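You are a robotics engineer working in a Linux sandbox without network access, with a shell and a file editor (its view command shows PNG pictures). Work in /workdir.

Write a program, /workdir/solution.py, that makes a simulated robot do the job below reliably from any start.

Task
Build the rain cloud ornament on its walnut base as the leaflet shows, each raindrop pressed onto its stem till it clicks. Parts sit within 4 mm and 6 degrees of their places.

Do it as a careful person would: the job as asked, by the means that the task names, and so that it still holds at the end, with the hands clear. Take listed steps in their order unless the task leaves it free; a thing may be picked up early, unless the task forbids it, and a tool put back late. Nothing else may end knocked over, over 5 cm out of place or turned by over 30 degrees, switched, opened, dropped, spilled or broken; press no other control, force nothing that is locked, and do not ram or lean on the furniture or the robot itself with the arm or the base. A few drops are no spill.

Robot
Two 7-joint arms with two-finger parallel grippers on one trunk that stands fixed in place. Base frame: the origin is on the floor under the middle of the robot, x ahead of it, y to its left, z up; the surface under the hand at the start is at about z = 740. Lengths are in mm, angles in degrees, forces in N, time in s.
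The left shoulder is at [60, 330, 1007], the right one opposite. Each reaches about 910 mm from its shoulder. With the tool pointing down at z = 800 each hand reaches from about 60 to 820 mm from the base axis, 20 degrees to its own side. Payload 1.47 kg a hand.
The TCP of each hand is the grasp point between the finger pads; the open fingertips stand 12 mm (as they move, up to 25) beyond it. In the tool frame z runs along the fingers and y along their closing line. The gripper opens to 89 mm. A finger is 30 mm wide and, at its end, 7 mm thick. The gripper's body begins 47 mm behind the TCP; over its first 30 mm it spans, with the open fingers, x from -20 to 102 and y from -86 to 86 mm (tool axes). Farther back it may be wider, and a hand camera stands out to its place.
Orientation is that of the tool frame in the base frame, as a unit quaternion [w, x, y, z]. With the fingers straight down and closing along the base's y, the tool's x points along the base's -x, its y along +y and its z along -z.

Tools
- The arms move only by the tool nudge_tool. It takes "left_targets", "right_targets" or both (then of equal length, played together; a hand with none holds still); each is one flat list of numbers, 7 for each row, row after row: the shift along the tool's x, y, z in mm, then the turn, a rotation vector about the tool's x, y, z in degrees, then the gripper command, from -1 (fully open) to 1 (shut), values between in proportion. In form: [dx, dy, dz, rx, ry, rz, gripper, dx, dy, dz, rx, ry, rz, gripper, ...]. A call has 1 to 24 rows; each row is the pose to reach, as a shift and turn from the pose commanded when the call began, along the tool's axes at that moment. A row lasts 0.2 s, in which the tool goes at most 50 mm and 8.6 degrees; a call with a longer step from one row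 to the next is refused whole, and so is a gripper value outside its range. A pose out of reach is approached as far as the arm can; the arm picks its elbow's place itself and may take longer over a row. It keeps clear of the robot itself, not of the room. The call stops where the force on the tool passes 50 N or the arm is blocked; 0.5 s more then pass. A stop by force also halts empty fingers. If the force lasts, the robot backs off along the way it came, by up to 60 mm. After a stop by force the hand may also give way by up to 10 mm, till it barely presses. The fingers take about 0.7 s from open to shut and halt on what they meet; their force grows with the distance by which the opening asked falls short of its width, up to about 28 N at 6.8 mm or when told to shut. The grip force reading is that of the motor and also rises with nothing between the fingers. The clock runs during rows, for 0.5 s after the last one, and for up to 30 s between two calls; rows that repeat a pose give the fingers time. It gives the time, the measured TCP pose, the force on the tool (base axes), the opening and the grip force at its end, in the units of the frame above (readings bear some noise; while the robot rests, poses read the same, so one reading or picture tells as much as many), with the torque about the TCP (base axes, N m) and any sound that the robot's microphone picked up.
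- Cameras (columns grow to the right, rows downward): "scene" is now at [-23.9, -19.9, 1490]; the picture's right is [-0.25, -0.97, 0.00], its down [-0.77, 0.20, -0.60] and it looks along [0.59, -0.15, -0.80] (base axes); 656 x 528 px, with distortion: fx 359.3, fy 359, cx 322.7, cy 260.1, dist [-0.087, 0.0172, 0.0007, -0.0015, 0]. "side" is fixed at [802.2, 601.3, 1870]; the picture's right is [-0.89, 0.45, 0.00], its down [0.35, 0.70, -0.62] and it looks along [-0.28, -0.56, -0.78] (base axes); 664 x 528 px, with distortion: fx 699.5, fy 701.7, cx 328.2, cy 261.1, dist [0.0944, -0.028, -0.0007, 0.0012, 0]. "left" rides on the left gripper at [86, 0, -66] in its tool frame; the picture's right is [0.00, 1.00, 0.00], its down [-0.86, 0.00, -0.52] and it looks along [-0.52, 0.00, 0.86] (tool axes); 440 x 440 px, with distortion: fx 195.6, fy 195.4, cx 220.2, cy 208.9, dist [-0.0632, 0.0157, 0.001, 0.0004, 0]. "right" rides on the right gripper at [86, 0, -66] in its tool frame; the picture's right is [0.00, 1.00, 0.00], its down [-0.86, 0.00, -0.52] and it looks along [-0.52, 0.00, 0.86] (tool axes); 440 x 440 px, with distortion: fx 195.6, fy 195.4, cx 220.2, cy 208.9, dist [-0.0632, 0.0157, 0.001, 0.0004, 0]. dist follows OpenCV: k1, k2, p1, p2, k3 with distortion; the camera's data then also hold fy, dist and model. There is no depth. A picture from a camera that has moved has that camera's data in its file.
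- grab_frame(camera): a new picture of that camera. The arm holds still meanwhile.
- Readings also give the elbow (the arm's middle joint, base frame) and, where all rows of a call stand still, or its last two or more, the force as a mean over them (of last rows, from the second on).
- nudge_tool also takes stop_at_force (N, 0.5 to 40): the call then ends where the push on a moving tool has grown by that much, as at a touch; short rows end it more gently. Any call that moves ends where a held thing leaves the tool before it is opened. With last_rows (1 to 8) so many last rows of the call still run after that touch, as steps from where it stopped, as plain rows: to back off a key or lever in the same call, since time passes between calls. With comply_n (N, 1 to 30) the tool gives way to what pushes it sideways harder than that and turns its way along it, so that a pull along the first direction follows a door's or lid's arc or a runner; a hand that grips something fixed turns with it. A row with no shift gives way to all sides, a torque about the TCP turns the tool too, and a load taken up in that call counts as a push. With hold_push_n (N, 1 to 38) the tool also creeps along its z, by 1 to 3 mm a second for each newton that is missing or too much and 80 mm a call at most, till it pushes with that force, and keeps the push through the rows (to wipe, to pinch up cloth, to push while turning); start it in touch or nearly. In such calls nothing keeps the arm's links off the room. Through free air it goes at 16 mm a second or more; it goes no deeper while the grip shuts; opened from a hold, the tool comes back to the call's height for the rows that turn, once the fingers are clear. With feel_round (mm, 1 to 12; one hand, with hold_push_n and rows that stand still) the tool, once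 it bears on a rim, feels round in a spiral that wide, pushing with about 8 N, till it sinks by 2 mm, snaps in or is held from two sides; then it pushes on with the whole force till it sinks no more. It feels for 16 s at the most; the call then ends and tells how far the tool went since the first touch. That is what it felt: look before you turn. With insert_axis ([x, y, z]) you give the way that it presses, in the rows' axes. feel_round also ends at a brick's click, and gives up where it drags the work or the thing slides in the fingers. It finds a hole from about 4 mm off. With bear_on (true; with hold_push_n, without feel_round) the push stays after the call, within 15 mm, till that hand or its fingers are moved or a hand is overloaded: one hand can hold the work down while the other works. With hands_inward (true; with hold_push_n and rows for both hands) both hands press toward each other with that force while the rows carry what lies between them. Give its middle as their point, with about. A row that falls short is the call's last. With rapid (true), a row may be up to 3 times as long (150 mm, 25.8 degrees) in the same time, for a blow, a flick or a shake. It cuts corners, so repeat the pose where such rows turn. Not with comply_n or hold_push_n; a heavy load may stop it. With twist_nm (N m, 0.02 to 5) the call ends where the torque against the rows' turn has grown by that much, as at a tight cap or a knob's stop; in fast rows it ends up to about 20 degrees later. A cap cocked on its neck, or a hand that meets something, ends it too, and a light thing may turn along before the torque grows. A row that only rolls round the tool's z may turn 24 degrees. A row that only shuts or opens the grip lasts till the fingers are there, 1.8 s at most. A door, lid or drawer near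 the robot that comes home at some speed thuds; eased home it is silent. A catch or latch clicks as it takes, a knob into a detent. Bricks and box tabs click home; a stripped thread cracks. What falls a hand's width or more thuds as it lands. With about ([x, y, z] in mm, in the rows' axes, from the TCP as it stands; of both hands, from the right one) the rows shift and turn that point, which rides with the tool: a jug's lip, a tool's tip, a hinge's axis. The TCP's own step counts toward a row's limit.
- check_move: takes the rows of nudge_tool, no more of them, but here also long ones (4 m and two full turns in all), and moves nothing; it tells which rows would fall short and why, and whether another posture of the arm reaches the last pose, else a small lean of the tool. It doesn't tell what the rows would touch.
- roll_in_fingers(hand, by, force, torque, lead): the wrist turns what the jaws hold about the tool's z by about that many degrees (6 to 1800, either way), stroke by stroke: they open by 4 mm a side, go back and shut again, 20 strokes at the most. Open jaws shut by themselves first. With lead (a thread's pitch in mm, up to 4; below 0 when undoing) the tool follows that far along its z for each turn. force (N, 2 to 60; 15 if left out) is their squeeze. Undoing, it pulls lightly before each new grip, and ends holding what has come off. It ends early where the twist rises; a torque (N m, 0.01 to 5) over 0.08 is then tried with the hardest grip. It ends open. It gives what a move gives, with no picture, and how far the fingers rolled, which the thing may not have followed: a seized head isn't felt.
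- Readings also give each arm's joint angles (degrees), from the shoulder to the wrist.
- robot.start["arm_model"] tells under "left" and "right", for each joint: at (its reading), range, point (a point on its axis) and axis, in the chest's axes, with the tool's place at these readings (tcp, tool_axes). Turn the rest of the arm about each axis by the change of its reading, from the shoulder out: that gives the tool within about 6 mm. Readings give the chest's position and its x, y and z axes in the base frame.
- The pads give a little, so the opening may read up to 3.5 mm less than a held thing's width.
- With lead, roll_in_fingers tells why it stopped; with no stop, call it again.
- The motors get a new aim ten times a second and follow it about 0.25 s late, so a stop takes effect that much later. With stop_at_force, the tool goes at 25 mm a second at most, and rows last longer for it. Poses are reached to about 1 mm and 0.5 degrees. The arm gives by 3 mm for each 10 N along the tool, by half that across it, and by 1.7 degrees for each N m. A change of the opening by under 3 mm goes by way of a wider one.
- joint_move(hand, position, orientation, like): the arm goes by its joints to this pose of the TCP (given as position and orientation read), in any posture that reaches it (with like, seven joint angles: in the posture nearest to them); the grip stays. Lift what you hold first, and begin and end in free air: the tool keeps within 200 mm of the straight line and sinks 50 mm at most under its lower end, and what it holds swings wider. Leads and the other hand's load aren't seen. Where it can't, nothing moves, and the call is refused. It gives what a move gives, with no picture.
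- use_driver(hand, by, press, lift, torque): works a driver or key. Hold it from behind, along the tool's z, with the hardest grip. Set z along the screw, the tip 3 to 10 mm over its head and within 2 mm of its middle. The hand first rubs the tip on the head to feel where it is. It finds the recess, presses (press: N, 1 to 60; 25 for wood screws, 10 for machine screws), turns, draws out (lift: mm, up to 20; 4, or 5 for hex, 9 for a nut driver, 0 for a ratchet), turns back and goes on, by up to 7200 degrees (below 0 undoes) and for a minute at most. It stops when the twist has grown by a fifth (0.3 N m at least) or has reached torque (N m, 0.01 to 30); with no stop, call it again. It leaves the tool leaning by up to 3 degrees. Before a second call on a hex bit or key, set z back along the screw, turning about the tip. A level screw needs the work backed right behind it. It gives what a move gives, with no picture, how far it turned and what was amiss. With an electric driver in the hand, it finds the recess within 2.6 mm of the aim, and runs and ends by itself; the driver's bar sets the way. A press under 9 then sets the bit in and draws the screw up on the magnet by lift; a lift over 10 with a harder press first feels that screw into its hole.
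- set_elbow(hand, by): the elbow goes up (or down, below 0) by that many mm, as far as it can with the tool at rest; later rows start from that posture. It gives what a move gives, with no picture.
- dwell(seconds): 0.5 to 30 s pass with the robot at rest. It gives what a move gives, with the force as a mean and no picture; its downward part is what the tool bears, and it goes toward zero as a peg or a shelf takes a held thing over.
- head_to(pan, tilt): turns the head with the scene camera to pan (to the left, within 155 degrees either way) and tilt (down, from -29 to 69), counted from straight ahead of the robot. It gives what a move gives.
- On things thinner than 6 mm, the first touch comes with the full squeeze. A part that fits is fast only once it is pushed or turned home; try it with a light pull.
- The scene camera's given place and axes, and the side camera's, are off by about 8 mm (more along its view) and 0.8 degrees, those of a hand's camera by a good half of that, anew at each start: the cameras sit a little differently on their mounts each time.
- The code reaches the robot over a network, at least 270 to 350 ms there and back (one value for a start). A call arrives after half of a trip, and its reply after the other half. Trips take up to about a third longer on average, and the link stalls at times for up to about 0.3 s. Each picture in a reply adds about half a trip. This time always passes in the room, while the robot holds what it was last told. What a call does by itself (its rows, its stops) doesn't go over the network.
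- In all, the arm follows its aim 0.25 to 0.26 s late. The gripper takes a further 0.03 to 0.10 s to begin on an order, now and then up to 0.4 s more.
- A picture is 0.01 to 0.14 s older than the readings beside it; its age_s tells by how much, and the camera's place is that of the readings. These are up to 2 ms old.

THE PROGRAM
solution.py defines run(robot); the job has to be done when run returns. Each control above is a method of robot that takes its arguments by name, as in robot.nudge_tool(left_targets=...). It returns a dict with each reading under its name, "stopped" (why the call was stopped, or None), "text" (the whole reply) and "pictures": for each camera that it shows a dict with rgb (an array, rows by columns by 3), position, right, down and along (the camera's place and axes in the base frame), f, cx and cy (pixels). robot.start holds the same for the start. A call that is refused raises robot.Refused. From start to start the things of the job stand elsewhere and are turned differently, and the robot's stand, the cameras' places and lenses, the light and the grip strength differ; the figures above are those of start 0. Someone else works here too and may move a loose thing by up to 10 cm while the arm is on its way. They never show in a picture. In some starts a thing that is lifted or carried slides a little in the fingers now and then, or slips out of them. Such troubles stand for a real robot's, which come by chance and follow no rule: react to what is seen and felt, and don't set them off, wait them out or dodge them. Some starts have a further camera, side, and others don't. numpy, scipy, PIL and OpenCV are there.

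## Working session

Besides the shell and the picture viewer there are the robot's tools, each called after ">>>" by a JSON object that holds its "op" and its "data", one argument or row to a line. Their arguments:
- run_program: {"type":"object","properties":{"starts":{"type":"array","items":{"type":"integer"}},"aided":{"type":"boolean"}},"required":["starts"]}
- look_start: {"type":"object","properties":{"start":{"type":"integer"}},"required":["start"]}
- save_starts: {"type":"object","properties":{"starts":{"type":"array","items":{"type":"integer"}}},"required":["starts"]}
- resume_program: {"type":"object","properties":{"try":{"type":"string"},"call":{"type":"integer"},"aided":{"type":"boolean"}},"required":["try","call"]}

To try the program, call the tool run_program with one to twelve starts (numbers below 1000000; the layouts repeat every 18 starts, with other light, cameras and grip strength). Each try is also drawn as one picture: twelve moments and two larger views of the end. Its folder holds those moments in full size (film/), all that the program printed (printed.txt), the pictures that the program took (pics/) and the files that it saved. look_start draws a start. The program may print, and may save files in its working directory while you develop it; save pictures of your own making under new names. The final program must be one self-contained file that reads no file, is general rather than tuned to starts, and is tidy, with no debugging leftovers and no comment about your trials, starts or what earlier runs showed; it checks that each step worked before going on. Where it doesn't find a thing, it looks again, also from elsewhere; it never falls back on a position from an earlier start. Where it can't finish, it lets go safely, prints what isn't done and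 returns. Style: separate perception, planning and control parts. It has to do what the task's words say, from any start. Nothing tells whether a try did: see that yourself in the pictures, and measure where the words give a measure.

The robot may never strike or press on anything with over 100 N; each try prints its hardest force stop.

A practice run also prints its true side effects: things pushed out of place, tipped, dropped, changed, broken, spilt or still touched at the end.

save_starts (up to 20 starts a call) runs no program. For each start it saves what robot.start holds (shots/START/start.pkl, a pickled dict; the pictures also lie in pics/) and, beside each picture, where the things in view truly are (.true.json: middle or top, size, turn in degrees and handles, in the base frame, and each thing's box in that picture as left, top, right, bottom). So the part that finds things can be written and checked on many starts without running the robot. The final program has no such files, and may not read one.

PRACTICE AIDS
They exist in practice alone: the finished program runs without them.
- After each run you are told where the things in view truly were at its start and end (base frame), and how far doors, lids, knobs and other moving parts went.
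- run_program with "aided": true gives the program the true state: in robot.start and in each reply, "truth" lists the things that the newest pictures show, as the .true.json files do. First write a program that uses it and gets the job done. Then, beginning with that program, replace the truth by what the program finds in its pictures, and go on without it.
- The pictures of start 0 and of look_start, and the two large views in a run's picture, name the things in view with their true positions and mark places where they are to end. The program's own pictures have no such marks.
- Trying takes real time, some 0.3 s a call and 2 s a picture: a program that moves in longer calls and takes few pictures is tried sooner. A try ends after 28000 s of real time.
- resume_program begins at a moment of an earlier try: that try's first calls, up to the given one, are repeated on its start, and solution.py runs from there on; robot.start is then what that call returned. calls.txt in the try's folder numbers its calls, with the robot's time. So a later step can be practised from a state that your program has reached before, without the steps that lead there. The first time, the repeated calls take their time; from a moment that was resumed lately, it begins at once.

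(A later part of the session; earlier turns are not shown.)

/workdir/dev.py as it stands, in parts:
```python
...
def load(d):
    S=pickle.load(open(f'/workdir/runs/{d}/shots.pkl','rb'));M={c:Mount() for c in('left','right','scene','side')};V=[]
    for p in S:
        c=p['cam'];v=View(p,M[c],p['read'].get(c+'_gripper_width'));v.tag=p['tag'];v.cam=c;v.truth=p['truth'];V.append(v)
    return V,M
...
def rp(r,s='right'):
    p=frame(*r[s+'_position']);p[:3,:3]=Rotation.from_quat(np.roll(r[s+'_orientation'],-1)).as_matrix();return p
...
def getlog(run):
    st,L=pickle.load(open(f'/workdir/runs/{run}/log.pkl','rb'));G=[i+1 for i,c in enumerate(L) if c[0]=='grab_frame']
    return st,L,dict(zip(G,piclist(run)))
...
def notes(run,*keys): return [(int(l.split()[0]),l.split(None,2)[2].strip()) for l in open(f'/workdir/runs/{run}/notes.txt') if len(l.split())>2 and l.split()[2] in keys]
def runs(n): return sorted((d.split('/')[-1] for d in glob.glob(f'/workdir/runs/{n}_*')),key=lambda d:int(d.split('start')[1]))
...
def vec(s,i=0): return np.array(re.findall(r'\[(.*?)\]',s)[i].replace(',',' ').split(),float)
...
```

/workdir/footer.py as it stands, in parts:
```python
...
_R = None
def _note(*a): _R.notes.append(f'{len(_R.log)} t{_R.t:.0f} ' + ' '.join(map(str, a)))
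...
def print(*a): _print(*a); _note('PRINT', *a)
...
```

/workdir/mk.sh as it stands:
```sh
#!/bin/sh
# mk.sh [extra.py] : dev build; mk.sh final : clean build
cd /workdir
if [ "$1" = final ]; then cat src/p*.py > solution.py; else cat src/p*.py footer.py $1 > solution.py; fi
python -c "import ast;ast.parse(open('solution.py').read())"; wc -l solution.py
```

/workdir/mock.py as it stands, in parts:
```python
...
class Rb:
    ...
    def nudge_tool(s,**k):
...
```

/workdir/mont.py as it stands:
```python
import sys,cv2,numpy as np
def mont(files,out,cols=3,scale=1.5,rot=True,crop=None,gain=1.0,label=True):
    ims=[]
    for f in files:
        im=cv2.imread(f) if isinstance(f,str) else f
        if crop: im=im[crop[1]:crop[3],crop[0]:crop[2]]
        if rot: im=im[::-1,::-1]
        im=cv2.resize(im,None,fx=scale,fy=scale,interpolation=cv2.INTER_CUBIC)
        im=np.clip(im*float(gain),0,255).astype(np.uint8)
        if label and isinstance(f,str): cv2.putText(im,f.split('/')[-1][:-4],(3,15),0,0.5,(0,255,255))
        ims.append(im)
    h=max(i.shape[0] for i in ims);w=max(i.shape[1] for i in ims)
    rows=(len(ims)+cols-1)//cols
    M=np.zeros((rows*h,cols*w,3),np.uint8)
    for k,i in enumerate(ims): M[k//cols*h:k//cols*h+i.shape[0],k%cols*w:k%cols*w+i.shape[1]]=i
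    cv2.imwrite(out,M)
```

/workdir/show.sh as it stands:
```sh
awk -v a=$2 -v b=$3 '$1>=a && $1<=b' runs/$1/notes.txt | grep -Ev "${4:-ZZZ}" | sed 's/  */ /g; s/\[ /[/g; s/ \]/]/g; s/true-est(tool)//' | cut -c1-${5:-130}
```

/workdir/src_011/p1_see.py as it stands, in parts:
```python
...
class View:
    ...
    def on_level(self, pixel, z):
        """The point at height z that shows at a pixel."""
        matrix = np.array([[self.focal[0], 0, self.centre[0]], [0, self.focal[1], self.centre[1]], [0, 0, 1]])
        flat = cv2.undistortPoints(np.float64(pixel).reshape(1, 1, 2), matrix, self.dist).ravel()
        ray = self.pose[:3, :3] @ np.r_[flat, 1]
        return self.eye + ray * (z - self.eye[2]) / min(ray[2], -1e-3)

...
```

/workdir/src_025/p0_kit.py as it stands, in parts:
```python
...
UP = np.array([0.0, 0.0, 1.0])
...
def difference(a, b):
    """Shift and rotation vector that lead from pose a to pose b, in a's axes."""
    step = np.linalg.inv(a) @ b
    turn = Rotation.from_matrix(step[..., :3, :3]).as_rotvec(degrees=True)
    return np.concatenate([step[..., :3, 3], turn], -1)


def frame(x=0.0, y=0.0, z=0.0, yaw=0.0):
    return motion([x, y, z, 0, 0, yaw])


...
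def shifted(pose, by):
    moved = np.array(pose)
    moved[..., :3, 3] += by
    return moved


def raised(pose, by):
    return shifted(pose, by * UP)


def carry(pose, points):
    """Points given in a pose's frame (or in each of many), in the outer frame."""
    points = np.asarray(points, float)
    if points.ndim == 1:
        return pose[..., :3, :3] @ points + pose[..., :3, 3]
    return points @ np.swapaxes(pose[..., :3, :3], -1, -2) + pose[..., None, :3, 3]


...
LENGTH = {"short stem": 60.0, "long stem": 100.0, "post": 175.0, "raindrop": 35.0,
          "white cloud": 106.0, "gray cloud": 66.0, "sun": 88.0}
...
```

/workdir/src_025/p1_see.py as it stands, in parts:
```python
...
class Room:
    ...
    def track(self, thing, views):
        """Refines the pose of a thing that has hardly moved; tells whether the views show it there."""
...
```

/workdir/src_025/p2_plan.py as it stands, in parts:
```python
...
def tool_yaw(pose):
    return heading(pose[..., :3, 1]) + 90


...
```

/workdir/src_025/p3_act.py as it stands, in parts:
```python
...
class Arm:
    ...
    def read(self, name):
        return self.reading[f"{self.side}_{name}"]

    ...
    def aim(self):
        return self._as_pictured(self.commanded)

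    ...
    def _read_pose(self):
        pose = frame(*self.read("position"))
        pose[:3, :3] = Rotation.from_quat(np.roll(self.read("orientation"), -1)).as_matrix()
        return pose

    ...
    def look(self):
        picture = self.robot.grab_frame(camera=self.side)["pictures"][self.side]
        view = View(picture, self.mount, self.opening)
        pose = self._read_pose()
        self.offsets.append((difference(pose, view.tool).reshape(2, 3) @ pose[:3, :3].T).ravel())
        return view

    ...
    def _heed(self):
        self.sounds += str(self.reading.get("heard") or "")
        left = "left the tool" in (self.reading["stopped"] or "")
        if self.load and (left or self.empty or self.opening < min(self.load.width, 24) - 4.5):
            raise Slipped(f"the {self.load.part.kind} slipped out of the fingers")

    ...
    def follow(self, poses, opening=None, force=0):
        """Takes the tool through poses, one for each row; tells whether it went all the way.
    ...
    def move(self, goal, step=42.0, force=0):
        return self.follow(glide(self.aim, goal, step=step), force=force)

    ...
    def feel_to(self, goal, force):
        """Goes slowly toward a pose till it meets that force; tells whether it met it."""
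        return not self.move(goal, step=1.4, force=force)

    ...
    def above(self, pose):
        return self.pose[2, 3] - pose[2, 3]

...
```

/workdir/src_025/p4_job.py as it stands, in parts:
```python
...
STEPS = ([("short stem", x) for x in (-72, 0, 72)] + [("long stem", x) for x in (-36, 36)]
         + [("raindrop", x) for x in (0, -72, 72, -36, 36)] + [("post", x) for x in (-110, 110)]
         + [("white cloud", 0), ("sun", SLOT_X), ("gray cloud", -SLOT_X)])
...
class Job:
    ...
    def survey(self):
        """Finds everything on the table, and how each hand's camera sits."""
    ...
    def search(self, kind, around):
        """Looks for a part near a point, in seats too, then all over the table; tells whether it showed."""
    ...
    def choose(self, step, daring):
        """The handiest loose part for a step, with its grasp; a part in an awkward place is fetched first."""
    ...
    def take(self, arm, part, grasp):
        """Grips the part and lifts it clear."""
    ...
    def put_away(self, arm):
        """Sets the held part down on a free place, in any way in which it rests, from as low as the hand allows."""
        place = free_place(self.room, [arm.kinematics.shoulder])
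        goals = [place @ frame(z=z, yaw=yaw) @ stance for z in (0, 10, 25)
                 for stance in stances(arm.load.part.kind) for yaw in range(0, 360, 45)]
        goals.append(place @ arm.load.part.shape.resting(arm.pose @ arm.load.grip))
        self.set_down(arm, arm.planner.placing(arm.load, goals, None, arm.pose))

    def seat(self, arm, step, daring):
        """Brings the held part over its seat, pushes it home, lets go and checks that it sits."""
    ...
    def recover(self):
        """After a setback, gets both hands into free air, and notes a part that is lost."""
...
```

```bash
cd /workdir && cat > ins2.py <<'E'
def _run(robot):
    job = Job(robot); job.survey(); arm = job.builder; orig = job.insert
    rng = np.random.default_rng(int(abs(robot.start['left_position'][0] * 10)))
    def raw(poses, **opt):
        rows = difference(arm.aim, np.array(poses))
        arm.reading = robot.nudge_tool(**{arm.side + '_targets': np.c_[rows, np.ones(len(rows))].ravel().tolist()}, **opt)
        arm.commanded = arm._read_pose(); arm._heed()
    def trials(arm, place, depth):
        orig(arm, place, depth)
        foot = arm.load.grip[:3, 3]; A = frame(yaw=tool_yaw(place))[:3, :3]
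        methods = list(rng.permutation(['p15', 'yrub', 'yhold', 'spiral', 'round'] * 3)); n = 0
        while methods and n < 20:
            n += 1
            place = shifted(place, carry(arm.pose, foot) - carry(place, foot))
            arm.move(raised(place, depth + 5), step=10.0); arm.look()
            r, a = rng.uniform(1.0, 2.3), rng.uniform(0, 6.283)
            home = shifted(place, A @ [r * np.cos(a), r * np.sin(a), 0])
            arm.move(raised(home, depth + 3)); arm.feel_to(raised(home, -5), 3)
            off = (carry(arm.pose, foot) - carry(place, foot)) @ A
            m = 'direct'
            if off[2] > 12:
                m = methods.pop(); t0 = _R.t; here = raised(home, arm.above(home)); s = np.arange(1, 13)
                try:
                    if m == 'p15': arm.feel_to(raised(home, -9), 15)
                    if m == 'yrub': arm.follow([shifted(here, A @ [0, 2.5 * np.sin(i * np.pi / 4), -1.2 - i / 10]) for i in s])
                    if m == 'yhold': raw([shifted(here, A @ [0, 2.5 * np.sin(i * np.pi / 4), 0]) for i in s], hold_push_n=4.0, insert_axis=(-UP @ arm.aim[:3, :3]).tolist())
                    if m == 'spiral': arm.follow([shifted(here, A @ [(1 + i / 12) * np.cos(i * 0.7), (1 + i / 12) * np.sin(i * 0.7), -1.2 - i / 15]) for i in range(19)] + [raised(here, -2.4)])
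                    if m == 'round': raw([arm.aim] * 2, hold_push_n=8.0, feel_round=3.0, insert_axis=(-UP @ arm.aim[:3, :3]).tolist())
                except robot.Refused as e: _note('REF', m, e)
                f = np.array(arm.read('contact_force')) @ A; mid = (carry(arm.pose, foot) - carry(place, foot)) @ A
                home = shifted(home, (carry(arm.pose, foot) - carry(home, foot)) * [1, 1, 0])
                arm.feel_to(raised(home, -6), 6)
                if 1.5 < arm.above(place) < depth - 2.5: arm.feel_to(raised(home, -9), 15)
                _note('TRIAL', m, off, mid, f, round(arm.above(place), 1), round(_R.t - t0))
            else: _note('TRIAL', m, off)
            if arm.above(place) > 2: orig(arm, place, depth)
    job.insert = trials
    for step in (STEPS[1], STEPS[3]):
        try:
            job.take(arm, *job.choose(step, 0)); job.seat(arm, step, 0)
        except Setback as e:
            print(step, e); job.recover()
            if arm.load: job.put_away(arm)
E
./mk.sh ins2.py
```

```text
2138 solution.py
```

>>> {"op": "run_program", "data": {
  "starts": [63,68,21,54,56],
  "aided": true
}}

```text
start 63: the program ran to its end; ended at 640 s after 325 calls; force stops 0; side effects: none; picture: runs/026_start63/film.png
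truly, at the start (base frame, mm): walnut base middle [379.0, -283.0, 753.0], turned -168.0 degrees; brass post middle [642.0, 110.0, 832.0], turned -90.0 degrees; brass post middle [642.0, -10.0, 832.0], turned -90.0 degrees; short stem middle [598.0, 90.0, 775.0], turned -90.0 degrees; long stem middle [642.0, 70.0, 795.0], turned -90.0 degrees; short stem middle [598.0, 50.0, 775.0], turned -90.0 degrees; long stem middle [642.0, 30.0, 795.0], turned -90.0 degrees; short stem middle [598.0, 10.0, 775.0], turned -90.0 degrees; white cloud middle [655.0, -443.0, 793.0], turned -114.0 degrees; small gray cloud middle [540.0, -410.0, 779.0], turned -90.0 degrees; sun middle [540.0, -500.0, 790.0], turned -90.0 degrees; raindrop middle [519.0, 102.0, 758.0], turned 158.0 degrees; raindrop middle [314.0, 17.0, 758.0], turned 112.0 degrees; raindrop middle [603.0, -245.0, 758.0], turned -25.0 degrees; raindrop middle [351.0, -155.0, 758.0], turned -169.0 degrees; raindrop middle [410.0, -57.0, 758.0], turned 91.0 degrees
truly, at the end (base frame, mm): walnut base middle [378.0, -289.0, 753.0], turned -169.0 degrees; brass post middle [642.0, 110.0, 832.0], turned -90.0 degrees; brass post middle [642.0, -10.0, 832.0], turned -90.0 degrees; short stem middle [400.0, -500.0, 770.0], turned 71.0 degrees; long stem middle [642.0, 70.0, 795.0], turned -90.0 degrees; short stem middle [598.0, 50.0, 775.0], turned -90.0 degrees; long stem middle [413.0, -282.0, 798.0], turned -162.0 degrees; short stem middle [598.0, 10.0, 775.0], turned -90.0 degrees; white cloud middle [655.0, -443.0, 793.0], turned -114.0 degrees; small gray cloud middle [540.0, -410.0, 779.0], turned -90.0 degrees; sun middle [540.0, -500.0, 790.0], turned -90.0 degrees; raindrop middle [519.0, 102.0, 758.0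], turned 158.0 degrees; raindrop middle [314.0, 17.0, 758.0], turned 112.0 degrees; raindrop middle [603.0, -245.0, 758.0], turned -25.0 degrees; raindrop middle [351.0, -155.0, 758.0], turned -169.0 degrees; raindrop middle [410.0, -57.0, 758.0], turned 91.0 degrees
('short stem', 0) the short stem didn't go in
t 639.1 cpu 16

start 68: the program ran to its end; ended at 691 s after 330 calls; force stops 0; side effects: none; picture: runs/026_start68/film.png
truly, at the start (base frame, mm): walnut base middle [570.0, -223.0, 753.0], turned -89.0 degrees; brass post middle [642.0, 60.0, 832.0], turned -90.0 degrees; brass post middle [642.0, -60.0, 832.0], turned -90.0 degrees; short stem middle [598.0, 40.0, 775.0], turned -90.0 degrees; long stem middle [642.0, 20.0, 795.0], turned -90.0 degrees; short stem middle [598.0, 0.0, 775.0], turned -90.0 degrees; long stem middle [642.0, -20.0, 795.0], turned -90.0 degrees; short stem middle [598.0, -40.0, 775.0], turned -90.0 degrees; white cloud middle [678.0, -417.0, 793.0], turned -90.0 degrees; small gray cloud middle [540.0, -460.0, 779.0], turned -90.0 degrees; sun middle [540.0, -550.0, 790.0], turned -90.0 degrees; raindrop middle [515.0, 135.0, 758.0], turned 175.0 degrees; raindrop middle [365.0, -8.0, 758.0], turned -49.0 degrees; raindrop middle [452.0, -38.0, 758.0], turned 21.0 degrees; raindrop middle [406.0, -177.0, 758.0], turned -158.0 degrees; raindrop middle [504.0, 52.0, 758.0], turned 150.0 degrees
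truly, at the end (base frame, mm): walnut base middle [567.0, -228.0, 753.0], turned -86.0 degrees; brass post middle [642.0, 60.0, 832.0], turned -90.0 degrees; brass post middle [642.0, -60.0, 832.0], turned -90.0 degrees; short stem middle [598.0, 40.0, 775.0], turned -90.0 degrees; long stem middle [642.0, 20.0, 795.0], turned -90.0 degrees; short stem middle [636.0, -192.0, 744.0], turned 172.0 degrees; long stem middle [564.0, -192.0, 798.0], turned -90.0 degrees; short stem middle [598.0, -40.0, 775.0], turned -90.0 degrees; white cloud middle [678.0, -417.0, 793.0], turned -90.0 degrees; small gray cloud middle [540.0, -460.0, 779.0], turned -90.0 degrees; sun middle [540.0, -550.0, 790.0], turned -90.0 degrees; raindrop middle [515.0, 135.0, 758.0], turned 175.0 degrees; raindrop middle [365.0, -8.0, 758.0], turned -49.0 degrees; raindrop middle [452.0, -38.0, 758.0], turned 21.0 degrees; raindrop middle [406.0, -177.0, 758.0], turned -158.0 degrees; raindrop middle [504.0, 52.0, 758.0], turned 150.0 degrees
('short stem', 0) the short stem at +0 mm is not in its place
t 691.3 cpu 20

start 21: the program ran to its end; ended at 799 s after 386 calls; force stops 0; side effects: none; picture: runs/026_start21/film.png
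truly, at the start (base frame, mm): walnut base middle [579.0, -186.0, 753.0], turned 86.0 degrees; brass post middle [642.0, 110.0, 832.0], turned -90.0 degrees; brass post middle [642.0, -10.0, 832.0], turned -90.0 degrees; short stem middle [598.0, 90.0, 775.0], turned -90.0 degrees; long stem middle [642.0, 70.0, 795.0], turned -90.0 degrees; short stem middle [598.0, 50.0, 775.0], turned -90.0 degrees; long stem middle [642.0, 30.0, 795.0], turned -90.0 degrees; short stem middle [598.0, 10.0, 775.0], turned -90.0 degrees; white cloud middle [728.0, -444.0, 793.0], turned -62.0 degrees; small gray cloud middle [540.0, -410.0, 779.0], turned -90.0 degrees; sun middle [540.0, -500.0, 790.0], turned -90.0 degrees; raindrop middle [527.0, 66.0, 758.0], turned 57.0 degrees; raindrop middle [447.0, -204.0, 758.0], turned 116.0 degrees; raindrop middle [476.0, -155.0, 758.0], turned 71.0 degrees; raindrop middle [482.0, 200.0, 758.0], turned 16.0 degrees; raindrop middle [417.0, -395.0, 758.0], turned 148.0 degrees
truly, at the end (base frame, mm): walnut base middle [565.0, -186.0, 753.0], turned 85.0 degrees; brass post middle [642.0, 110.0, 832.0], turned -90.0 degrees; brass post middle [642.0, -10.0, 832.0], turned -90.0 degrees; short stem middle [598.0, 90.0, 775.0], turned -90.0 degrees; long stem middle [642.0, 70.0, 795.0], turned -90.0 degrees; short stem middle [564.0, -185.0, 778.0], turned -80.0 degrees; long stem middle [402.0, 11.0, 744.0], turned 127.0 degrees; short stem middle [598.0, 10.0, 775.0], turned -90.0 degrees; white cloud middle [728.0, -444.0, 793.0], turned -62.0 degrees; small gray cloud middle [540.0, -410.0, 779.0], turned -90.0 degrees; sun middle [540.0, -500.0, 790.0], turned -90.0 degrees; raindrop middle [527.0, 66.0, 758.0], turned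 57.0 degrees; raindrop middle [447.0, -204.0, 758.0], turned 116.0 degrees; raindrop middle [476.0, -155.0, 758.0], turned 71.0 degrees; raindrop middle [482.0, 200.0, 758.0], turned 16.0 degrees; raindrop middle [417.0, -395.0, 758.0], turned 148.0 degrees
('long stem', -36) the long stem didn't go in
t 798.4 cpu 18

start 54: the program ran to its end; ended at 813 s after 411 calls; force stops 0; side effects: none; picture: runs/026_start54/film.png
truly, at the start (base frame, mm): walnut base middle [422.0, -240.0, 753.0], turned -168.0 degrees; brass post middle [642.0, 110.0, 832.0], turned -90.0 degrees; brass post middle [642.0, -10.0, 832.0], turned -90.0 degrees; short stem middle [598.0, 90.0, 775.0], turned -90.0 degrees; long stem middle [642.0, 70.0, 795.0], turned -90.0 degrees; short stem middle [598.0, 50.0, 775.0], turned -90.0 degrees; long stem middle [642.0, 30.0, 795.0], turned -90.0 degrees; short stem middle [598.0, 10.0, 775.0], turned -90.0 degrees; white cloud middle [707.0, -408.0, 793.0], turned -86.0 degrees; small gray cloud middle [540.0, -410.0, 779.0], turned -90.0 degrees; sun middle [540.0, -500.0, 790.0], turned -90.0 degrees; raindrop middle [605.0, -239.0, 758.0], turned -68.0 degrees; raindrop middle [466.0, 200.0, 758.0], turned -175.0 degrees; raindrop middle [630.0, -181.0, 758.0], turned 31.0 degrees; raindrop middle [494.0, 98.0, 758.0], turned -146.0 degrees; raindrop middle [503.0, -86.0, 758.0], turned 9.0 degrees
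truly, at the end (base frame, mm): walnut base middle [421.0, -245.0, 753.0], turned -168.0 degrees; brass post middle [642.0, 110.0, 832.0], turned -90.0 degrees; brass post middle [642.0, -10.0, 832.0], turned -90.0 degrees; short stem middle [421.0, -245.0, 778.0], turned 175.0 degrees; long stem middle [642.0, 70.0, 795.0], turned -90.0 degrees; short stem middle [598.0, 50.0, 775.0], turned -90.0 degrees; long stem middle [358.0, -22.0, 790.0], turned 167.0 degrees; short stem middle [598.0, 10.0, 775.0], turned -90.0 degrees; white cloud middle [707.0, -408.0, 793.0], turned -86.0 degrees; small gray cloud middle [540.0, -410.0, 779.0], turned -90.0 degrees; sun middle [540.0, -500.0, 790.0], turned -90.0 degrees; raindrop middle [605.0, -239.0, 758.0], turned -68.0 degrees; raindrop middle [466.0, 200.0, 758.0], turned -175.0 degrees; raindrop middle [630.0, -181.0, 758.0], turned 31.0 degrees; raindrop middle [494.0, 98.0, 758.0], turned -146.0 degrees; raindrop middle [503.0, -86.0, 758.0], turned 9.0 degrees
('long stem', -36) the long stem didn't go in
t 813.1 cpu 17

start 56: the program ran to its end; ended at 537 s after 248 calls; force stops 0; side effects: none; picture: runs/026_start56/film.png
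truly, at the start (base frame, mm): walnut base middle [581.0, -189.0, 753.0], turned -92.0 degrees; brass post middle [642.0, 110.0, 832.0], turned -90.0 degrees; brass post middle [642.0, -10.0, 832.0], turned -90.0 degrees; short stem middle [598.0, 90.0, 775.0], turned -90.0 degrees; long stem middle [642.0, 70.0, 795.0], turned -90.0 degrees; short stem middle [598.0, 50.0, 775.0], turned -90.0 degrees; long stem middle [642.0, 30.0, 795.0], turned -90.0 degrees; short stem middle [598.0, 10.0, 775.0], turned -90.0 degrees; white cloud middle [721.0, -431.0, 793.0], turned -95.0 degrees; small gray cloud middle [540.0, -410.0, 779.0], turned -90.0 degrees; sun middle [540.0, -500.0, 790.0], turned -90.0 degrees; raindrop middle [680.0, -74.0, 758.0], turned 48.0 degrees; raindrop middle [525.0, 88.0, 758.0], turned -23.0 degrees; raindrop middle [363.0, -98.0, 758.0], turned -77.0 degrees; raindrop middle [424.0, -130.0, 758.0], turned -19.0 degrees; raindrop middle [397.0, -320.0, 758.0], turned 35.0 degrees
truly, at the end (base frame, mm): walnut base middle [579.0, -201.0, 753.0], turned -92.0 degrees; brass post middle [642.0, 110.0, 832.0], turned -90.0 degrees; brass post middle [642.0, -10.0, 832.0], turned -90.0 degrees; short stem middle [598.0, 90.0, 775.0], turned -90.0 degrees; long stem middle [642.0, 70.0, 795.0], turned -90.0 degrees; short stem middle [579.0, -201.0, 778.0], turned -140.0 degrees; long stem middle [300.0, 18.0, 790.0], turned 147.0 degrees; short stem middle [598.0, 10.0, 775.0], turned -90.0 degrees; white cloud middle [721.0, -431.0, 793.0], turned -95.0 degrees; small gray cloud middle [540.0, -410.0, 779.0], turned -90.0 degrees; sun middle [540.0, -500.0, 790.0], turned -90.0 degrees; raindrop middle [680.0, -74.0, 758.0],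 turned 48.0 degrees; raindrop middle [525.0, 88.0, 758.0], turned -23.0 degrees; raindrop middle [363.0, -98.0, 758.0], turned -77.0 degrees; raindrop middle [424.0, -130.0, 758.0], turned -19.0 degrees; raindrop middle [397.0, -320.0, 758.0], turned 35.0 degrees
('short stem', 0) the fingers met something on the way to the short stem
('long stem', -36) the long stem didn't go in
t 536.7 cpu 19
```

```bash
cd /workdir; cat > t49.py <<'E'
from dev import *
T=collections.defaultdict(list)
for run in runs(sys.argv[1]):
    tilt=0;seq=[];m=0
    for c,l in notes(run,'TRIAL','held','REF','MISS','PRINT','TAKE'):
        if l.startswith('held'): tilt=int(re.search(r'tilt (\d+)',l)[1]);h=vec(l);seq.append(f'({tilt},{h[0]:.0f},{h[2]:.0f})' if tilt>0 else '.')
        elif l.startswith('TRIAL'):
            w=l.split();o=vec(l);ok=w[1]=='direct' or float(w[-2])<12
            T[w[1]].append((np.hypot(*o[:2]),o,ok,tilt,w[-1]));seq.append(w[1][:2]+'-+'[ok])
        elif l.startswith('MISS'): seq.append('m')
        else: seq.append(' <'+l[:5]+'> ')
    print(run,''.join(seq))
for k,v in T.items():
    v.sort(key=lambda x:x[0]);print(k,sum(x[2] for x in v),len(v),' '.join(f"{x[1][0]:.1f},{x[1][1]:.1f},{x[1][2]-18:.1f}{'-+'[x[2]]}" for x in v if k!='direct') or [round(x[0],1) for x in v])
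E
python t49.py 026 | sed 's/np.float64//g'
```

```text
026_start21  <TAKE > ..yh+.yh+.yr+.yh+.sp+(1,1,-0)ro+(1,1,0)p1-m(2,1,-1)sp-m(2,1,-1)yr+(2,1,-0)yr+(2,0,-0)ro+(2,0,-0)ro+(1,1,-1)sp+(1,0,-1)p1+(1,1,-1)p1-mmmmm <TAKE > ..m.di+.yr+.sp+.sp+.yh-.p1-(1,1,-0)di+(1,1,0)sp+(1,2,0)yh+(1,1,-0)p1-mmmm(2,1,0)p1+(2,1,0)di+(2,1,-0)yr+(1,1,0)yh-mmm(2,1,0)yr+(2,1,-0)ro-mmmmmmmmmmmmmm <PRINT> 
026_start54  <TAKE > .mmm.di+.p1+.sp+.sp+.yr+.yh+.p1-(1,1,1)di+.ro+.p1-mm(1,1,1)yr+.yh+.sp+.ro+.yh+(1,7,20)ro-mmm(1,5,17)yr+ <TAKE > ..m.sp+(1,1,1)p1-mmm(1,1,1)di+(1,0,1)sp+(2,2,-0)ro+(2,1,0)p1+(3,1,0)yr+(2,1,-0)yh+(2,1,-0)di+(2,0,1)sp+(2,1,-0)p1-m(2,1,0)di+(2,0,0)ro+(2,1,-0)yh+(2,1,-0)di+(2,1,-0)di+(2,1,0)yr+(1,0,-0)yh+(1,0,-0)yr-(1,1,-1)ro-mmmmmmmmmmmmmm <PRINT> 
026_start56  <TAKE > .m.ro+(1,0,-0)p1-.yr+.yh+.ro+.p1+(1,1,-1)di+(1,1,-1)sp+.p1+(1,1,-0)di+(1,0,-0)yh+(1,1,-0)sp+(1,1,-1)yr-(1,0,-1)yr+(1,1,-1)di+(1,1,-0)yh-(2,1,-1)ro+.sp+ <PRINT>  <TAKE > .mmmmmmmmmmmmmm <PRINT> 
026_start63  <TAKE > .m.sp-.di+.yh+.p1+.yh-mmmmmmmmmmmmmm <PRINT>  <TAKE > .mmm.ro-m.sp+.yh+(1,-0,-1)p1-.p1+.yr+(1,-1,-2)p1-(1,-1,-2)yh-mmmmmm(2,-2,-2)sp-(3,-1,-2)ro+(2,-1,-2)ro+(2,-2,-2)yr+(1,-2,-3)di+(1,-1,-2)yr-(1,-1,-3)yh-m(1,-1,-3)sp-
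026_start68  <TAKE > ..yr+(2,1,0)di+(1,1,0)ro+(4,1,-1)p1+(5,0,-1)di+(10,-0,-2)di+(10,-1,-2)di+(10,-1,-2)di+(10,0,-2)di+(10,0,-2)di+(10,0,-2)di+(10,0,-2)di+(10,-0,-2)di+(10,-0,-2)di+(10,0,-3)di+(10,1,-3)di+(10,0,-2)di+(10,-0,-2)di+(10,0,-2)di+(10,0,-2)di+ <PRINT>  <TAKE > ..sp-.ro+(1,1,-2)yr+(2,2,-2)di+(2,3,-2)yh+(3,3,-2)yh-m(3,4,-2)ro+(2,3,-2)yr+(2,3,-2)sp+(3,4,-2)yh-m(2,3,-2)p1-(2,3,-2)sp+(2,4,-2)p1-(2,4,-3)di+(1,3,-3)p1-(2,4,-3)ro+.yr-
yhold 15 23 -0.4,0.3,-1.0+ 0.5,-0.2,-0.3- -0.0,0.6,-0.4+ -0.8,-1.0,-1.4+ -0.2,-1.5,0.1+ 1.5,0.3,0.1- 0.8,-1.4,-1.0+ 0.2,-1.7,-0.2- 1.7,0.3,0.0- -0.5,-1.8,-0.1+ -1.8,0.6,0.0+ -1.6,-1.1,-0.2+ 0.5,-1.9,0.1- 0.2,-2.0,0.1+ -0.9,1.8,-0.1+ 1.4,-1.6,0.0- 0.3,-2.2,0.2+ 0.1,2.3,0.1+ 2.2,-0.8,0.0- -1.9,-1.4,0.0+ 2.3,-1.7,0.1- -0.7,-2.9,0.4+ -4.4,0.5,0.2+
yrub 18 22 -0.2,0.5,-0.3+ -0.4,0.6,-0.9+ 0.1,-1.1,-0.4+ -0.1,-1.1,-1.6+ 1.1,-0.2,0.1- 1.2,0.1,0.0+ 0.8,-0.9,-0.3+ 1.1,-1.0,-0.1+ -0.1,-1.5,-0.4+ -0.2,1.7,-0.1+ -0.5,1.8,-0.9+ 1.7,-0.9,0.0+ 0.9,1.8,-0.2+ -2.1,-0.5,-0.4+ 1.9,-1.1,0.1+ -2.2,-0.2,-0.1- 0.2,-2.3,0.2+ -2.4,0.1,-0.3+ 2.2,-1.3,-0.2- -1.7,-2.0,-0.1- -1.2,-2.7,0.0+ 1.3,-3.1,0.0+
spiral 17 22 0.4,1.2,-0.1+ -0.9,-0.9,0.2+ 1.4,-0.0,-0.1- -1.5,0.5,-0.2+ 0.8,-1.4,-0.2+ 1.6,0.4,0.0+ 1.1,-1.3,-0.2- -1.6,0.6,0.2+ 1.5,-1.0,0.2- -1.5,1.2,0.2+ -1.0,-1.7,0.0+ 0.6,2.1,-0.2+ 2.2,0.3,0.2+ -0.6,2.2,-0.2+ -2.3,0.4,0.2+ -0.5,-2.3,0.0+ -2.4,-0.4,0.1+ -2.3,-1.3,-0.1+ 0.3,-2.8,0.2- 0.1,-3.3,0.3- 2.0,-2.8,-0.1+ 4.7,-1.9,0.0+
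round 16 20 -0.3,-0.2,-0.9+ 0.7,-0.1,-0.4+ 0.8,0.6,-1.0+ -1.0,-0.3,-1.0+ 0.1,-1.2,-0.2- 1.1,0.9,-1.1+ -1.6,0.0,-0.2+ 1.6,0.1,0.2+ -0.6,-1.5,-0.4+ -1.6,0.6,-0.1+ 1.6,0.7,-0.1+ 1.6,-0.9,0.1+ 1.6,-1.0,-0.3- -0.1,-2.0,3.3- -1.5,1.4,-0.9+ -2.0,-0.6,-0.1+ 2.2,-0.8,-0.3+ -0.5,-2.4,-0.1- 2.3,-1.4,-0.1+ -2.2,-1.9,-1.2+
p15 9 23 -0.5,-0.0,-1.5+ 0.6,0.1,-0.8+ -0.6,-0.2,-0.9+ -0.0,-0.9,-0.8- 0.9,-0.4,-0.6- -1.2,-0.3,0.1- 0.5,-1.2,0.1- 1.2,-0.7,-0.1- -0.5,1.3,-0.3+ -1.4,0.4,0.1+ -1.3,1.1,-1.5+ 1.1,-1.4,0.2- 1.3,1.3,-0.2- 1.9,-0.7,0.3- -1.4,1.5,0.0+ -2.2,0.8,0.0- 1.8,1.7,0.0- 1.8,-1.7,0.0- -2.1,1.5,0.4+ 1.8,2.1,0.0- -1.0,-2.6,0.1- -2.6,-1.3,0.0- 0.3,-2.9,0.0+
direct 34 34 [(0.1), (0.4), (0.5), (0.6), (0.7), (0.8), (0.8), (0.8), (0.9), (0.9), (0.9), (1.1), (1.2), (1.4), (1.5), (1.6), (1.6), (1.6), (1.6), (1.8), (1.8), (1.8), (1.9), (2.0), (2.1), (2.1), (2.1), (2.1), (2.2), (2.3), (2.5), (2.6), (3.0), (4.2)]
```

```bash
cd /workdir && ./show.sh 026_start68 60 100 'ZZ' 110 | head -50; grep -n "TAKE" runs/026_start56/notes.txt; awk '/PRINT/{p=1} p' runs/026_start56/notes.txt | grep -v feel | head -12 | cut -c1-150;  awk '/PRINT/{exit} {print}' runs/026_start56/notes.txt | tail -5 | cut -c1-150
```

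```text
61 t148 feel 3 [0.4 0.7 4.9] [0.3, -0.6, 0.8] stop
61 t148 TRIAL direct [-0.4 1.8 -0.1]
63 t150 held short stem  [1.4 -0.7 0.1] tilt 1 w 7.9 24.0
65 t153 feel 3 [-0.1 1.3 22.6] [0.0, -0.3, 1.2] stop
66 t157 STOP stopped in row 2 (right hand): it sank and bears again, or i
67 t158 feel 6 [-0.7 0.2 5.9] [0.7, 0.3, 0.6] stop
67 t158 TRIAL round [0.7 -0.1 17.6] [0.6 -0.5 -0.] [-0.6 0.4 1.2] -0.1 6
69 t160 held short stem  [1. -0.8 -0.7] tilt 4 w 7.9 24.2
71 t163 feel 3 [-0.1 -1.2 23.] [-0.1, -0.4, 0.0] stop
72 t166 feel 15 [1.7 0.2 25.8] [0.4, 0.5, 0.0] stop
73 t169 feel 6 [0.3 0.5 14.] [0.6, 0.0, 0.4] stop
74 t171 feel 15 [-0.1 0.5 15.8] [-1.5, 1.5, 1.2] stop
74 t171 TRIAL p15 [0.3 -2.9 18.] [1.4 -1.1 16.8] [0.1 0.6 0.] 6.8 8
74 t171 INSERT [571. -222. 806.] yaw-29 tilt8
77 t176 feel 3 [1.4 -0.4 21.5] [-0.2, -0.2, -0.3] stop
78 t178 feel 6 [0.9 0.5 13.7] [0.6, 1.5, -0.4] stop
79 t181 feel 15 [0.1 0.4 14.4] [-0.6, 0.6, 0.3] stop
81 t183 held short stem  [0.5 -0.5 -0.7] tilt 5 w 7.9 23.7
83 t187 feel 3 [-0.7 -0.3 16.7] [0.3, -0.2, 0.9] stop
83 t187 TRIAL direct [-2.1 -0.2 11.7]
83 t187 INSERT [571. -221. 811.] yaw-29 tilt8
86 t192 feel 3 [0.5 1.7 16.8] [0.3, 0.5, -0.7] stop
87 t193 feel 6 [0.6 1.2 17.7] [0.0, 0.2, 1.5] stop
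88 t196 feel 15 [3.1 -0.1 19.9] [-0.2, -0.6, 0.6] stop
90 t198 held short stem  [-0.2 -0.8 -2.4] tilt 10 w 7.9 24.1
92 t204 feel 3 [3.2 -0.4 5.] [-0.6, -0.7, 0.8] stop
92 t204 TRIAL direct [4.2 0.6 0.]
94 t205 held short stem  [-0.8 -1.2 -2.2] tilt 10 w 7.9 24.3
96 t211 feel 3 [1.8 0.2 5.1] [-1.2, 0.0, 0.3] stop
96 t211 TRIAL direct [2.1 -0.8 0.1]
98 t213 held short stem  [-0.9 -0.7 -2.1] tilt 10 w 7.9 24.0
100 t218 feel 3 [1.6 -0.3 4.7] [-0.6, -0.7, -0.1] stop
100 t218 TRIAL direct [1.3 -0.6 -0.3]
9:36 t81 TAKE r short stem [596.  50. 802.] yaw0 tilt7 cost1.3
105:184 t413 TAKE r long stem [640.  31. 832.] yaw135 tilt-7 cost1.4
181 t408 PRINT ('short stem', 0) the fingers met something on the way to the short stem
184 t413 TAKE r long stem [640.  31. 832.] yaw135 tilt-7 cost1.4
184 t413 tight [39, 68, 68, 68, 68, 68, 68, 68, 68, 68, 47, 20, 10, 8]
190 t432 tight [11, 10, 23, 37, 44, 45, 51, 64, 68, 68, 68, 68, 68, 46, 28, 16]
193 t440 held long stem true-est(tool) [-0.4  0.3  0.3] tilt 0 w 7.7 28.2
193 t440 track base True 0.58 [ 1.1 -2.6  0. ] true-est [  0.9 -11.    0.6]
193 t440 INSERT [ 580. -152.  835.] yaw88 tilt-7
197 t447 MISS [ 0.  -0.1]
200 t452 MISS [-0.  -0.1]
203 t457 MISS [0.6 0.2]
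207 t465 RIM 18.0
210 t470 MISS [-0.3 -0.1]
165 t367 feel 3 [ 3.4 -1.2 23. ] [0.0, -0.1, 0.7] stop
167 t376 feel 6 [ 0.8 -0.6  6.2] [0.2, 0.6, 0.2] stop
167 t376 TRIAL spiral [ 4.7 -1.9 18. ] [ 3.6 -3.4 15.7] [ 0.5 -0.2 -0.2] 0.2 9
177 t398 tally short stem (0, 2) 4
178 t401 UNWIND right 38 [ -19  -16   31   99    8   93 -127]
```

```bash
cd /workdir
cat > t50.py <<'E'
from dev import *
B=[]
for n in '011 012 013 014 015 016 025'.split():
  for run in runs(n):
    try: st,L,P=getlog(run)
    except Exception: continue
    cur=None;near=None
    for c,l in notes(run,'TAKE','held','SEARCH','track','SEATED','PRINT','MISS'):
        if l.startswith('track base') and l.count('[')>1 and n>'013': B.append((float(l.split()[3]),np.hypot(*vec(l,1)[:2]),run,c))
        if l.startswith('PRINT'): why=l[-30:]
        if l.startswith('SEARCH'): near=vec(l)
        if l.startswith('TAKE') and ('stem' in l or 'post' in l) and vec(l)[2]<790 and near is not None: cur=dict(run=run,l=l,near=near,c=c,m=0,why=why)
        elif cur and l.startswith('held') and 'h' not in cur:
            cur['h']=l;r=L[c-1][2];kind,grip=r['load'];h=P[c][1]
            i=next(i for i in range(cur['c'],c) if L[i][0]=='nudge_tool' and L[i][2][h+'_gripper_width']<12);p=rp(L[i][2],h)@grip
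            cur['s']=(cur['near'][:2]-carry(p,[0,0,LENGTH[kind]/2])[:2])@p[:2,2];cur['d']=np.linalg.norm(cur['near'][:2]-carry(p,[0,0,LENGTH[kind]/2])[:2]);cur['z']=L[i][2][h+'_position'][2]-vec(cur['l'])[2]
        elif cur and l.startswith('MISS'): cur['m']+=1
        elif cur and l.startswith(('SEATED','PRINT')):
            if 'h' in cur: print(run,cur['c'],cur['l'].split()[2],re.search(r'tilt-?\d+',cur['l'])[0],f"z{cur['near'][2]-740:.0f} s{cur['s']:.0f} d{cur['d']:.0f} dz{cur['z']:.1f}",vec(cur['h']),cur['h'].split('tilt')[1][:11],cur['m'],l[:6],cur['why'][-12:])
            cur=None
b=np.array([x[:2] for x in B]);print(len(b),np.quantile(b[:,0],[0,.01,.05,.25,.5]),sorted(B)[:6],[x for x in B if x[1]>2.6])
E
python t50.py | sed 's/np.float64//g'
```

```text
012_start3 155 post tilt38 z32 s-66 d104 dz0.1 [0.5 0.5 2.9]  1 w 10.1 2 0 SEATED where it was
012_start6 346 long tilt45 z141 s44 d46 dz-1.2 [ 0.2 -1.2  0.3]  2 w 7.9 28 1 PRINT   the fingers
012_start6 476 post tilt-22 z45 s82 d82 dz-0.4 [ -8.4  -0.2 -12.8]  170 w 9.6  0 SEATED  the fingers
012_start8 724 post tilt22 z113 s-502 d513 dz-0.1 [ 0.8  0.4 -0.4]  180 w 9.5  0 SEATED  to the post
012_start12 140 short tilt45 z4 s264 d300 dz0.2 [ 0.1  1.  -1. ]  178 w 8.1  0 SEATED e short stem
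012_start12 302 short tilt-38 z4 s-599 d824 dz-0.6 [-0.6  0.4 -0.3]  179 w 7.9  0 SEATED where it was
012_start13 331 long tilt38 z124 s127 d129 dz-0.3 [0.1 0.1 1.2]  179 w 8.1  0 SEATED  the fingers
012_start13 384 post tilt22 z144 s-6 d7 dz-0.4 [0.6 0.5 2.7]  0 w 9.7 26 1 SEATED  the fingers
015_start29 237 post tilt-38 z220 s183 d208 dz-0.6 [ 2.6 -0.4 -0.2]  180 w 9.4  0 SEATED  the fingers
016_start64 289 post tilt-38 z317 s539 d559 dz0.4 [0.7 0.1 1.4]  0 w 9.5 23 0 SEATED  the fingers
025_start61 147 long tilt-22 z198 s-70 d92 dz0.7 [ 0.5 -0.  -0.4]  180 w 7.9  0 SEATED  the fingers
025_start63 273 long tilt45 z58 s45 d426 dz1.4 [1.2 0.7 2.6]  178 w 8.1  14 PRINT  in its place
025_start63 400 long tilt-38 z13 s-76 d106 dz0.4 [ 1.8  0.6 -0.7]  179 w 8.0  0 SEATED  the fingers
025_start68 153 short tilt53 z3 s3 d5 dz2.9 [-3.8  1.  -3.3]  0 w 8.1 24 0 PRINT  e short stem
634 [0.36 0.78 0.85 0.95 0.99] [(0.36, (1.1), '025_start71', 254), (0.39, (1.3892443989449803), '015_start27', 248), (0.71, (0.282842712474619), '025_start63', 691), (0.71, (1.2083045973594573), '015_start43', 46), (0.72, (0.8062257748298549), '014_start34', 79), (0.77, (0.282842712474619), '014_start19', 191)] [(0.96, (3.228002478313795), '016_start64', 253)]
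```

```bash
cd /workdir && cat t42.py | head -30; python t42.py 2>&1 | tail -22 | cut -c1-200; for a in "015_start29 215 237" "016_start64 225 289" "025_start61 100 147"; do set -- $a; echo $1; ./show.sh $1 $2 $3 'feel|track|tight|tally' 170 | head -9; done
```

```text
from dev import *
import os
for run in sum((runs(n) for n in('008','009','010','011','012','013','014','015','016')),[]):
    if not os.path.exists(f'runs/{run}/log.pkl') or not os.path.exists(f'runs/{run}/notes.txt'): continue
    st,L=pickle.load(open(f'runs/{run}/log.pkl','rb'))
    T=notes(run,'TAKE');F=[c for c,l in notes(run,'FORCED')]
    for c,l in notes(run,'PRINT'):
        if 'slipped' not in l: continue
        kind=l.split('the ')[1].split(' slipped')[0];forced=c in F
        n,k,r=L[c-1];h='left' if 'left_targets' in k else 'right';p=np.array(r[h+'_position']);q=np.array(next(x[2][h+'_position'] for x in L[c-2::-1] if h+'_position' in x[2]))
        tk=[x for x in T if x[0]<=c];t0=[i for i in range(tk[-1][0],c) if L[i][0]=='nudge_tool' and h+'_targets' in L[i][1] and L[i][1][h+'_targets'][-1]==1]
        f=[x for x in notes(run,'FOUND') if x[0]>c]
        e=vec(f[0][1]) if f and 'True' in f[0][1][:12] else None
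        print(run[:3],run.split('start')[1],'F' if forced else ' ',kind[:5],'take#',len(tk),f'held {r["time_s"]-L[t0[0]][2]["time_s"]:.0f}s' if t0 else '',q.round(),p.round(),(r['stopped'] or '')[11:17],len(k.get(h+'_targets',[]))//7,'->',None if e is None else (e[:2].round(),int(np.linalg.norm(e[:2]-p[:2]))))
012 13 F short take# 1 held 8s [ 582. -133.  858.] [ 582. -133.  858.]  1 -> (array([502., 541.]), 678)
012 13 F short take# 3 held 7s [ 509. -123.  912.] [ 509. -123.  912.]  1 -> (array([500., 629.]), 751)
012 13 F long  take# 8 held 5s [642.  32. 896.] [642.  32. 896.]  1 -> (array([642.,  30.]), 1)
012 13 F long  take# 10 held 9s [ 578. -239.  947.] [ 578. -239.  947.]  1 -> (array([ 663., -339.]), 130)
012 13 F post take# 13 held 8s [474. -21. 988.] [474. -21. 988.]  1 -> (array([467., -18.]), 7)
012 16   short take# 3 held 2s [596.  92. 803.] [597.  93. 844.]  6 -> (array([598.,  90.]), 3)
012 16   long  take# 6 held 7s [641.  31. 897.] [ 570. -337.  916.] row 17 17 -> (array([ 526., -298.]), 59)
012 16 F raind take# 13 held 7s [ 502. -118.  919.] [ 502. -118.  919.]  1 -> (array([502., -53.]), 64)
012 16 F raind take# 15 held 8s [ 558. -291.  920.] [ 558. -291.  920.]  1 -> (array([ 505., -212.]), 95)
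012 16 F raind take# 17 held 6s [585. -69. 885.] [585. -70. 885.]  1 -> (array([585., -71.]), 1)
012 16 F raind take# 19 held 8s [488.  76. 926.] [488.  76. 926.]  1 -> (array([558.,  25.]), 86)
014 19   raind take# 6 held 6s [514. -76. 817.] [ 577. -240.  922.] row 11 13 -> (array([412., 166.]), 438)
014 29   raind take# 10 held 7s [750. 147. 821.] [ 473.   75. 1100.] row 18 22 -> (array([737.,  56.]), 264)
014 29   white take# 17 held 14s [ 536. -145. 1006.] [ 537. -144. 1005.] row 6  13 -> (array([ 534., -252.]), 107)
014 52   raind take# 10 held 2s [585. -69. 766.] [585. -70. 818.]  7 -> (array([692., -49.]), 109)
015 21   raind take# 10 held 7s [ 418. -395.  827.] [ 580. -152.  980.] row 16 17 -> (array([ 510., -317.]), 179)
015 29   post take# 11 held 52s [ 220. -680. 1120.] [ 475. -363. 1059.] row 19 22 -> (array([ 323., -474.]), 187)
015 47   raind take# 8 held 5s [ 754. -146.  830.] [ 654. -169.  947.] row 7  11 -> (array([ 795., -264.]), 169)
016 54   raind take# 6 held 6s [502. -86. 828.] [ 421. -239.  934.] row 12 13 -> None
016 61   raind take# 7 held 2s [418.  25. 767.] [419.  25. 827.]  8 -> (array([ 536., -366.]), 407)
016 64   raind take# 6 held 6s [548.  18. 829.] [ 425. -306.  943.] row 14 17 -> (array([ 544., -610.]), 326)
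016 64   post take# 11 held 2s [ 394.  427. 1157.] [ 308.  551. 1156.] row 7  14 -> (array([279., 497.]), 61)
015_start29
217 t534 held raindrop  [1.3 0.2 -0.9] tilt 0 w 24.3 27.8
217 t534 INSERT [578. -145. 868.] yaw26 tilt-15
220 t541 HEARD snap
223 t544 SEATED ('raindrop', 36) [578. -145. 918.] yaw26 tilt-15 [2 32 23 81 -12 83 1]
223 t544 TAKE r post [688. -7. 848.] yaw150 tilt-30 cost1.0
231 t569 held post  [-0.5 0.3 0.2] tilt 0 w 10.0 27.7
231 t569 INSERT [427. -133. 852.] yaw101 tilt-30
237 t581 SEATED ('post', -110) [426. -133. 969.] yaw101 tilt-30 [10 0 31 117 -26 79 -50]
237 t581 TAKE r post [330. -473. 770.] yaw8 tilt-38 cost1.6
016_start64
226 t571 held raindrop  [0.9 0.2 2.5] tilt 1 w 23.4 23.8
226 t571 INSERT [416. -309. 871.] yaw-116 tilt23
229 t578 HEARD snap
232 t581 SEATED ('raindrop', -36) [415. -308. 920.] yaw-116 tilt22 [-20 -9 33 133 -13 69 134]
232 t581 TAKE r raindrop [539. -608. 769.] yaw-16 tilt-7 cost1.2
238 t611 SETDOWN right [337. -3. 770.] yaw29 tilt-7
244 t626 TAKE r raindrop [342. 2. 772.] yaw29 tilt-38 cost1.5
253 t647 held raindrop  [1.9 -0.2 0.2] tilt 0 w 24.0 23.8
253 t647 INSERT [422. -407. 850.] yaw94 tilt69
025_start61
100 t252 SEATED ('long stem', -36) [605. -147. 893.] yaw104 tilt-7 [21 24 0 96 -8 59 -79]
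100 t252 TAKE r long stem [640. 68. 832.] yaw-120 tilt-15 cost1.5
108 t280 STOP stopped in row 16 (right hand): the held thing left the tool
108 t280 HEARD thud
108 t280 PRINT long stem at +36 mm: the long stem slipped out of the fingers
111 t285 SEARCH long stem [559.2 -228.7 936.4]
112 t287 UNWIND right 40 [52 -15 -33 98 -8 94 102]
127 t318 FOUND True [373.4 -169.4 744.] [-0.26, -0.96, 0.0] {'name': 'long stem', 'centre': [375.0, -169.0, 744.0], 'size': [8.0, 8.0, 100.0], 'yaw': 165.0, 'tilt': 90, '
127 t318 TAKE r long stem [367. -191. 769.] yaw75 tilt45 cost2.7
```

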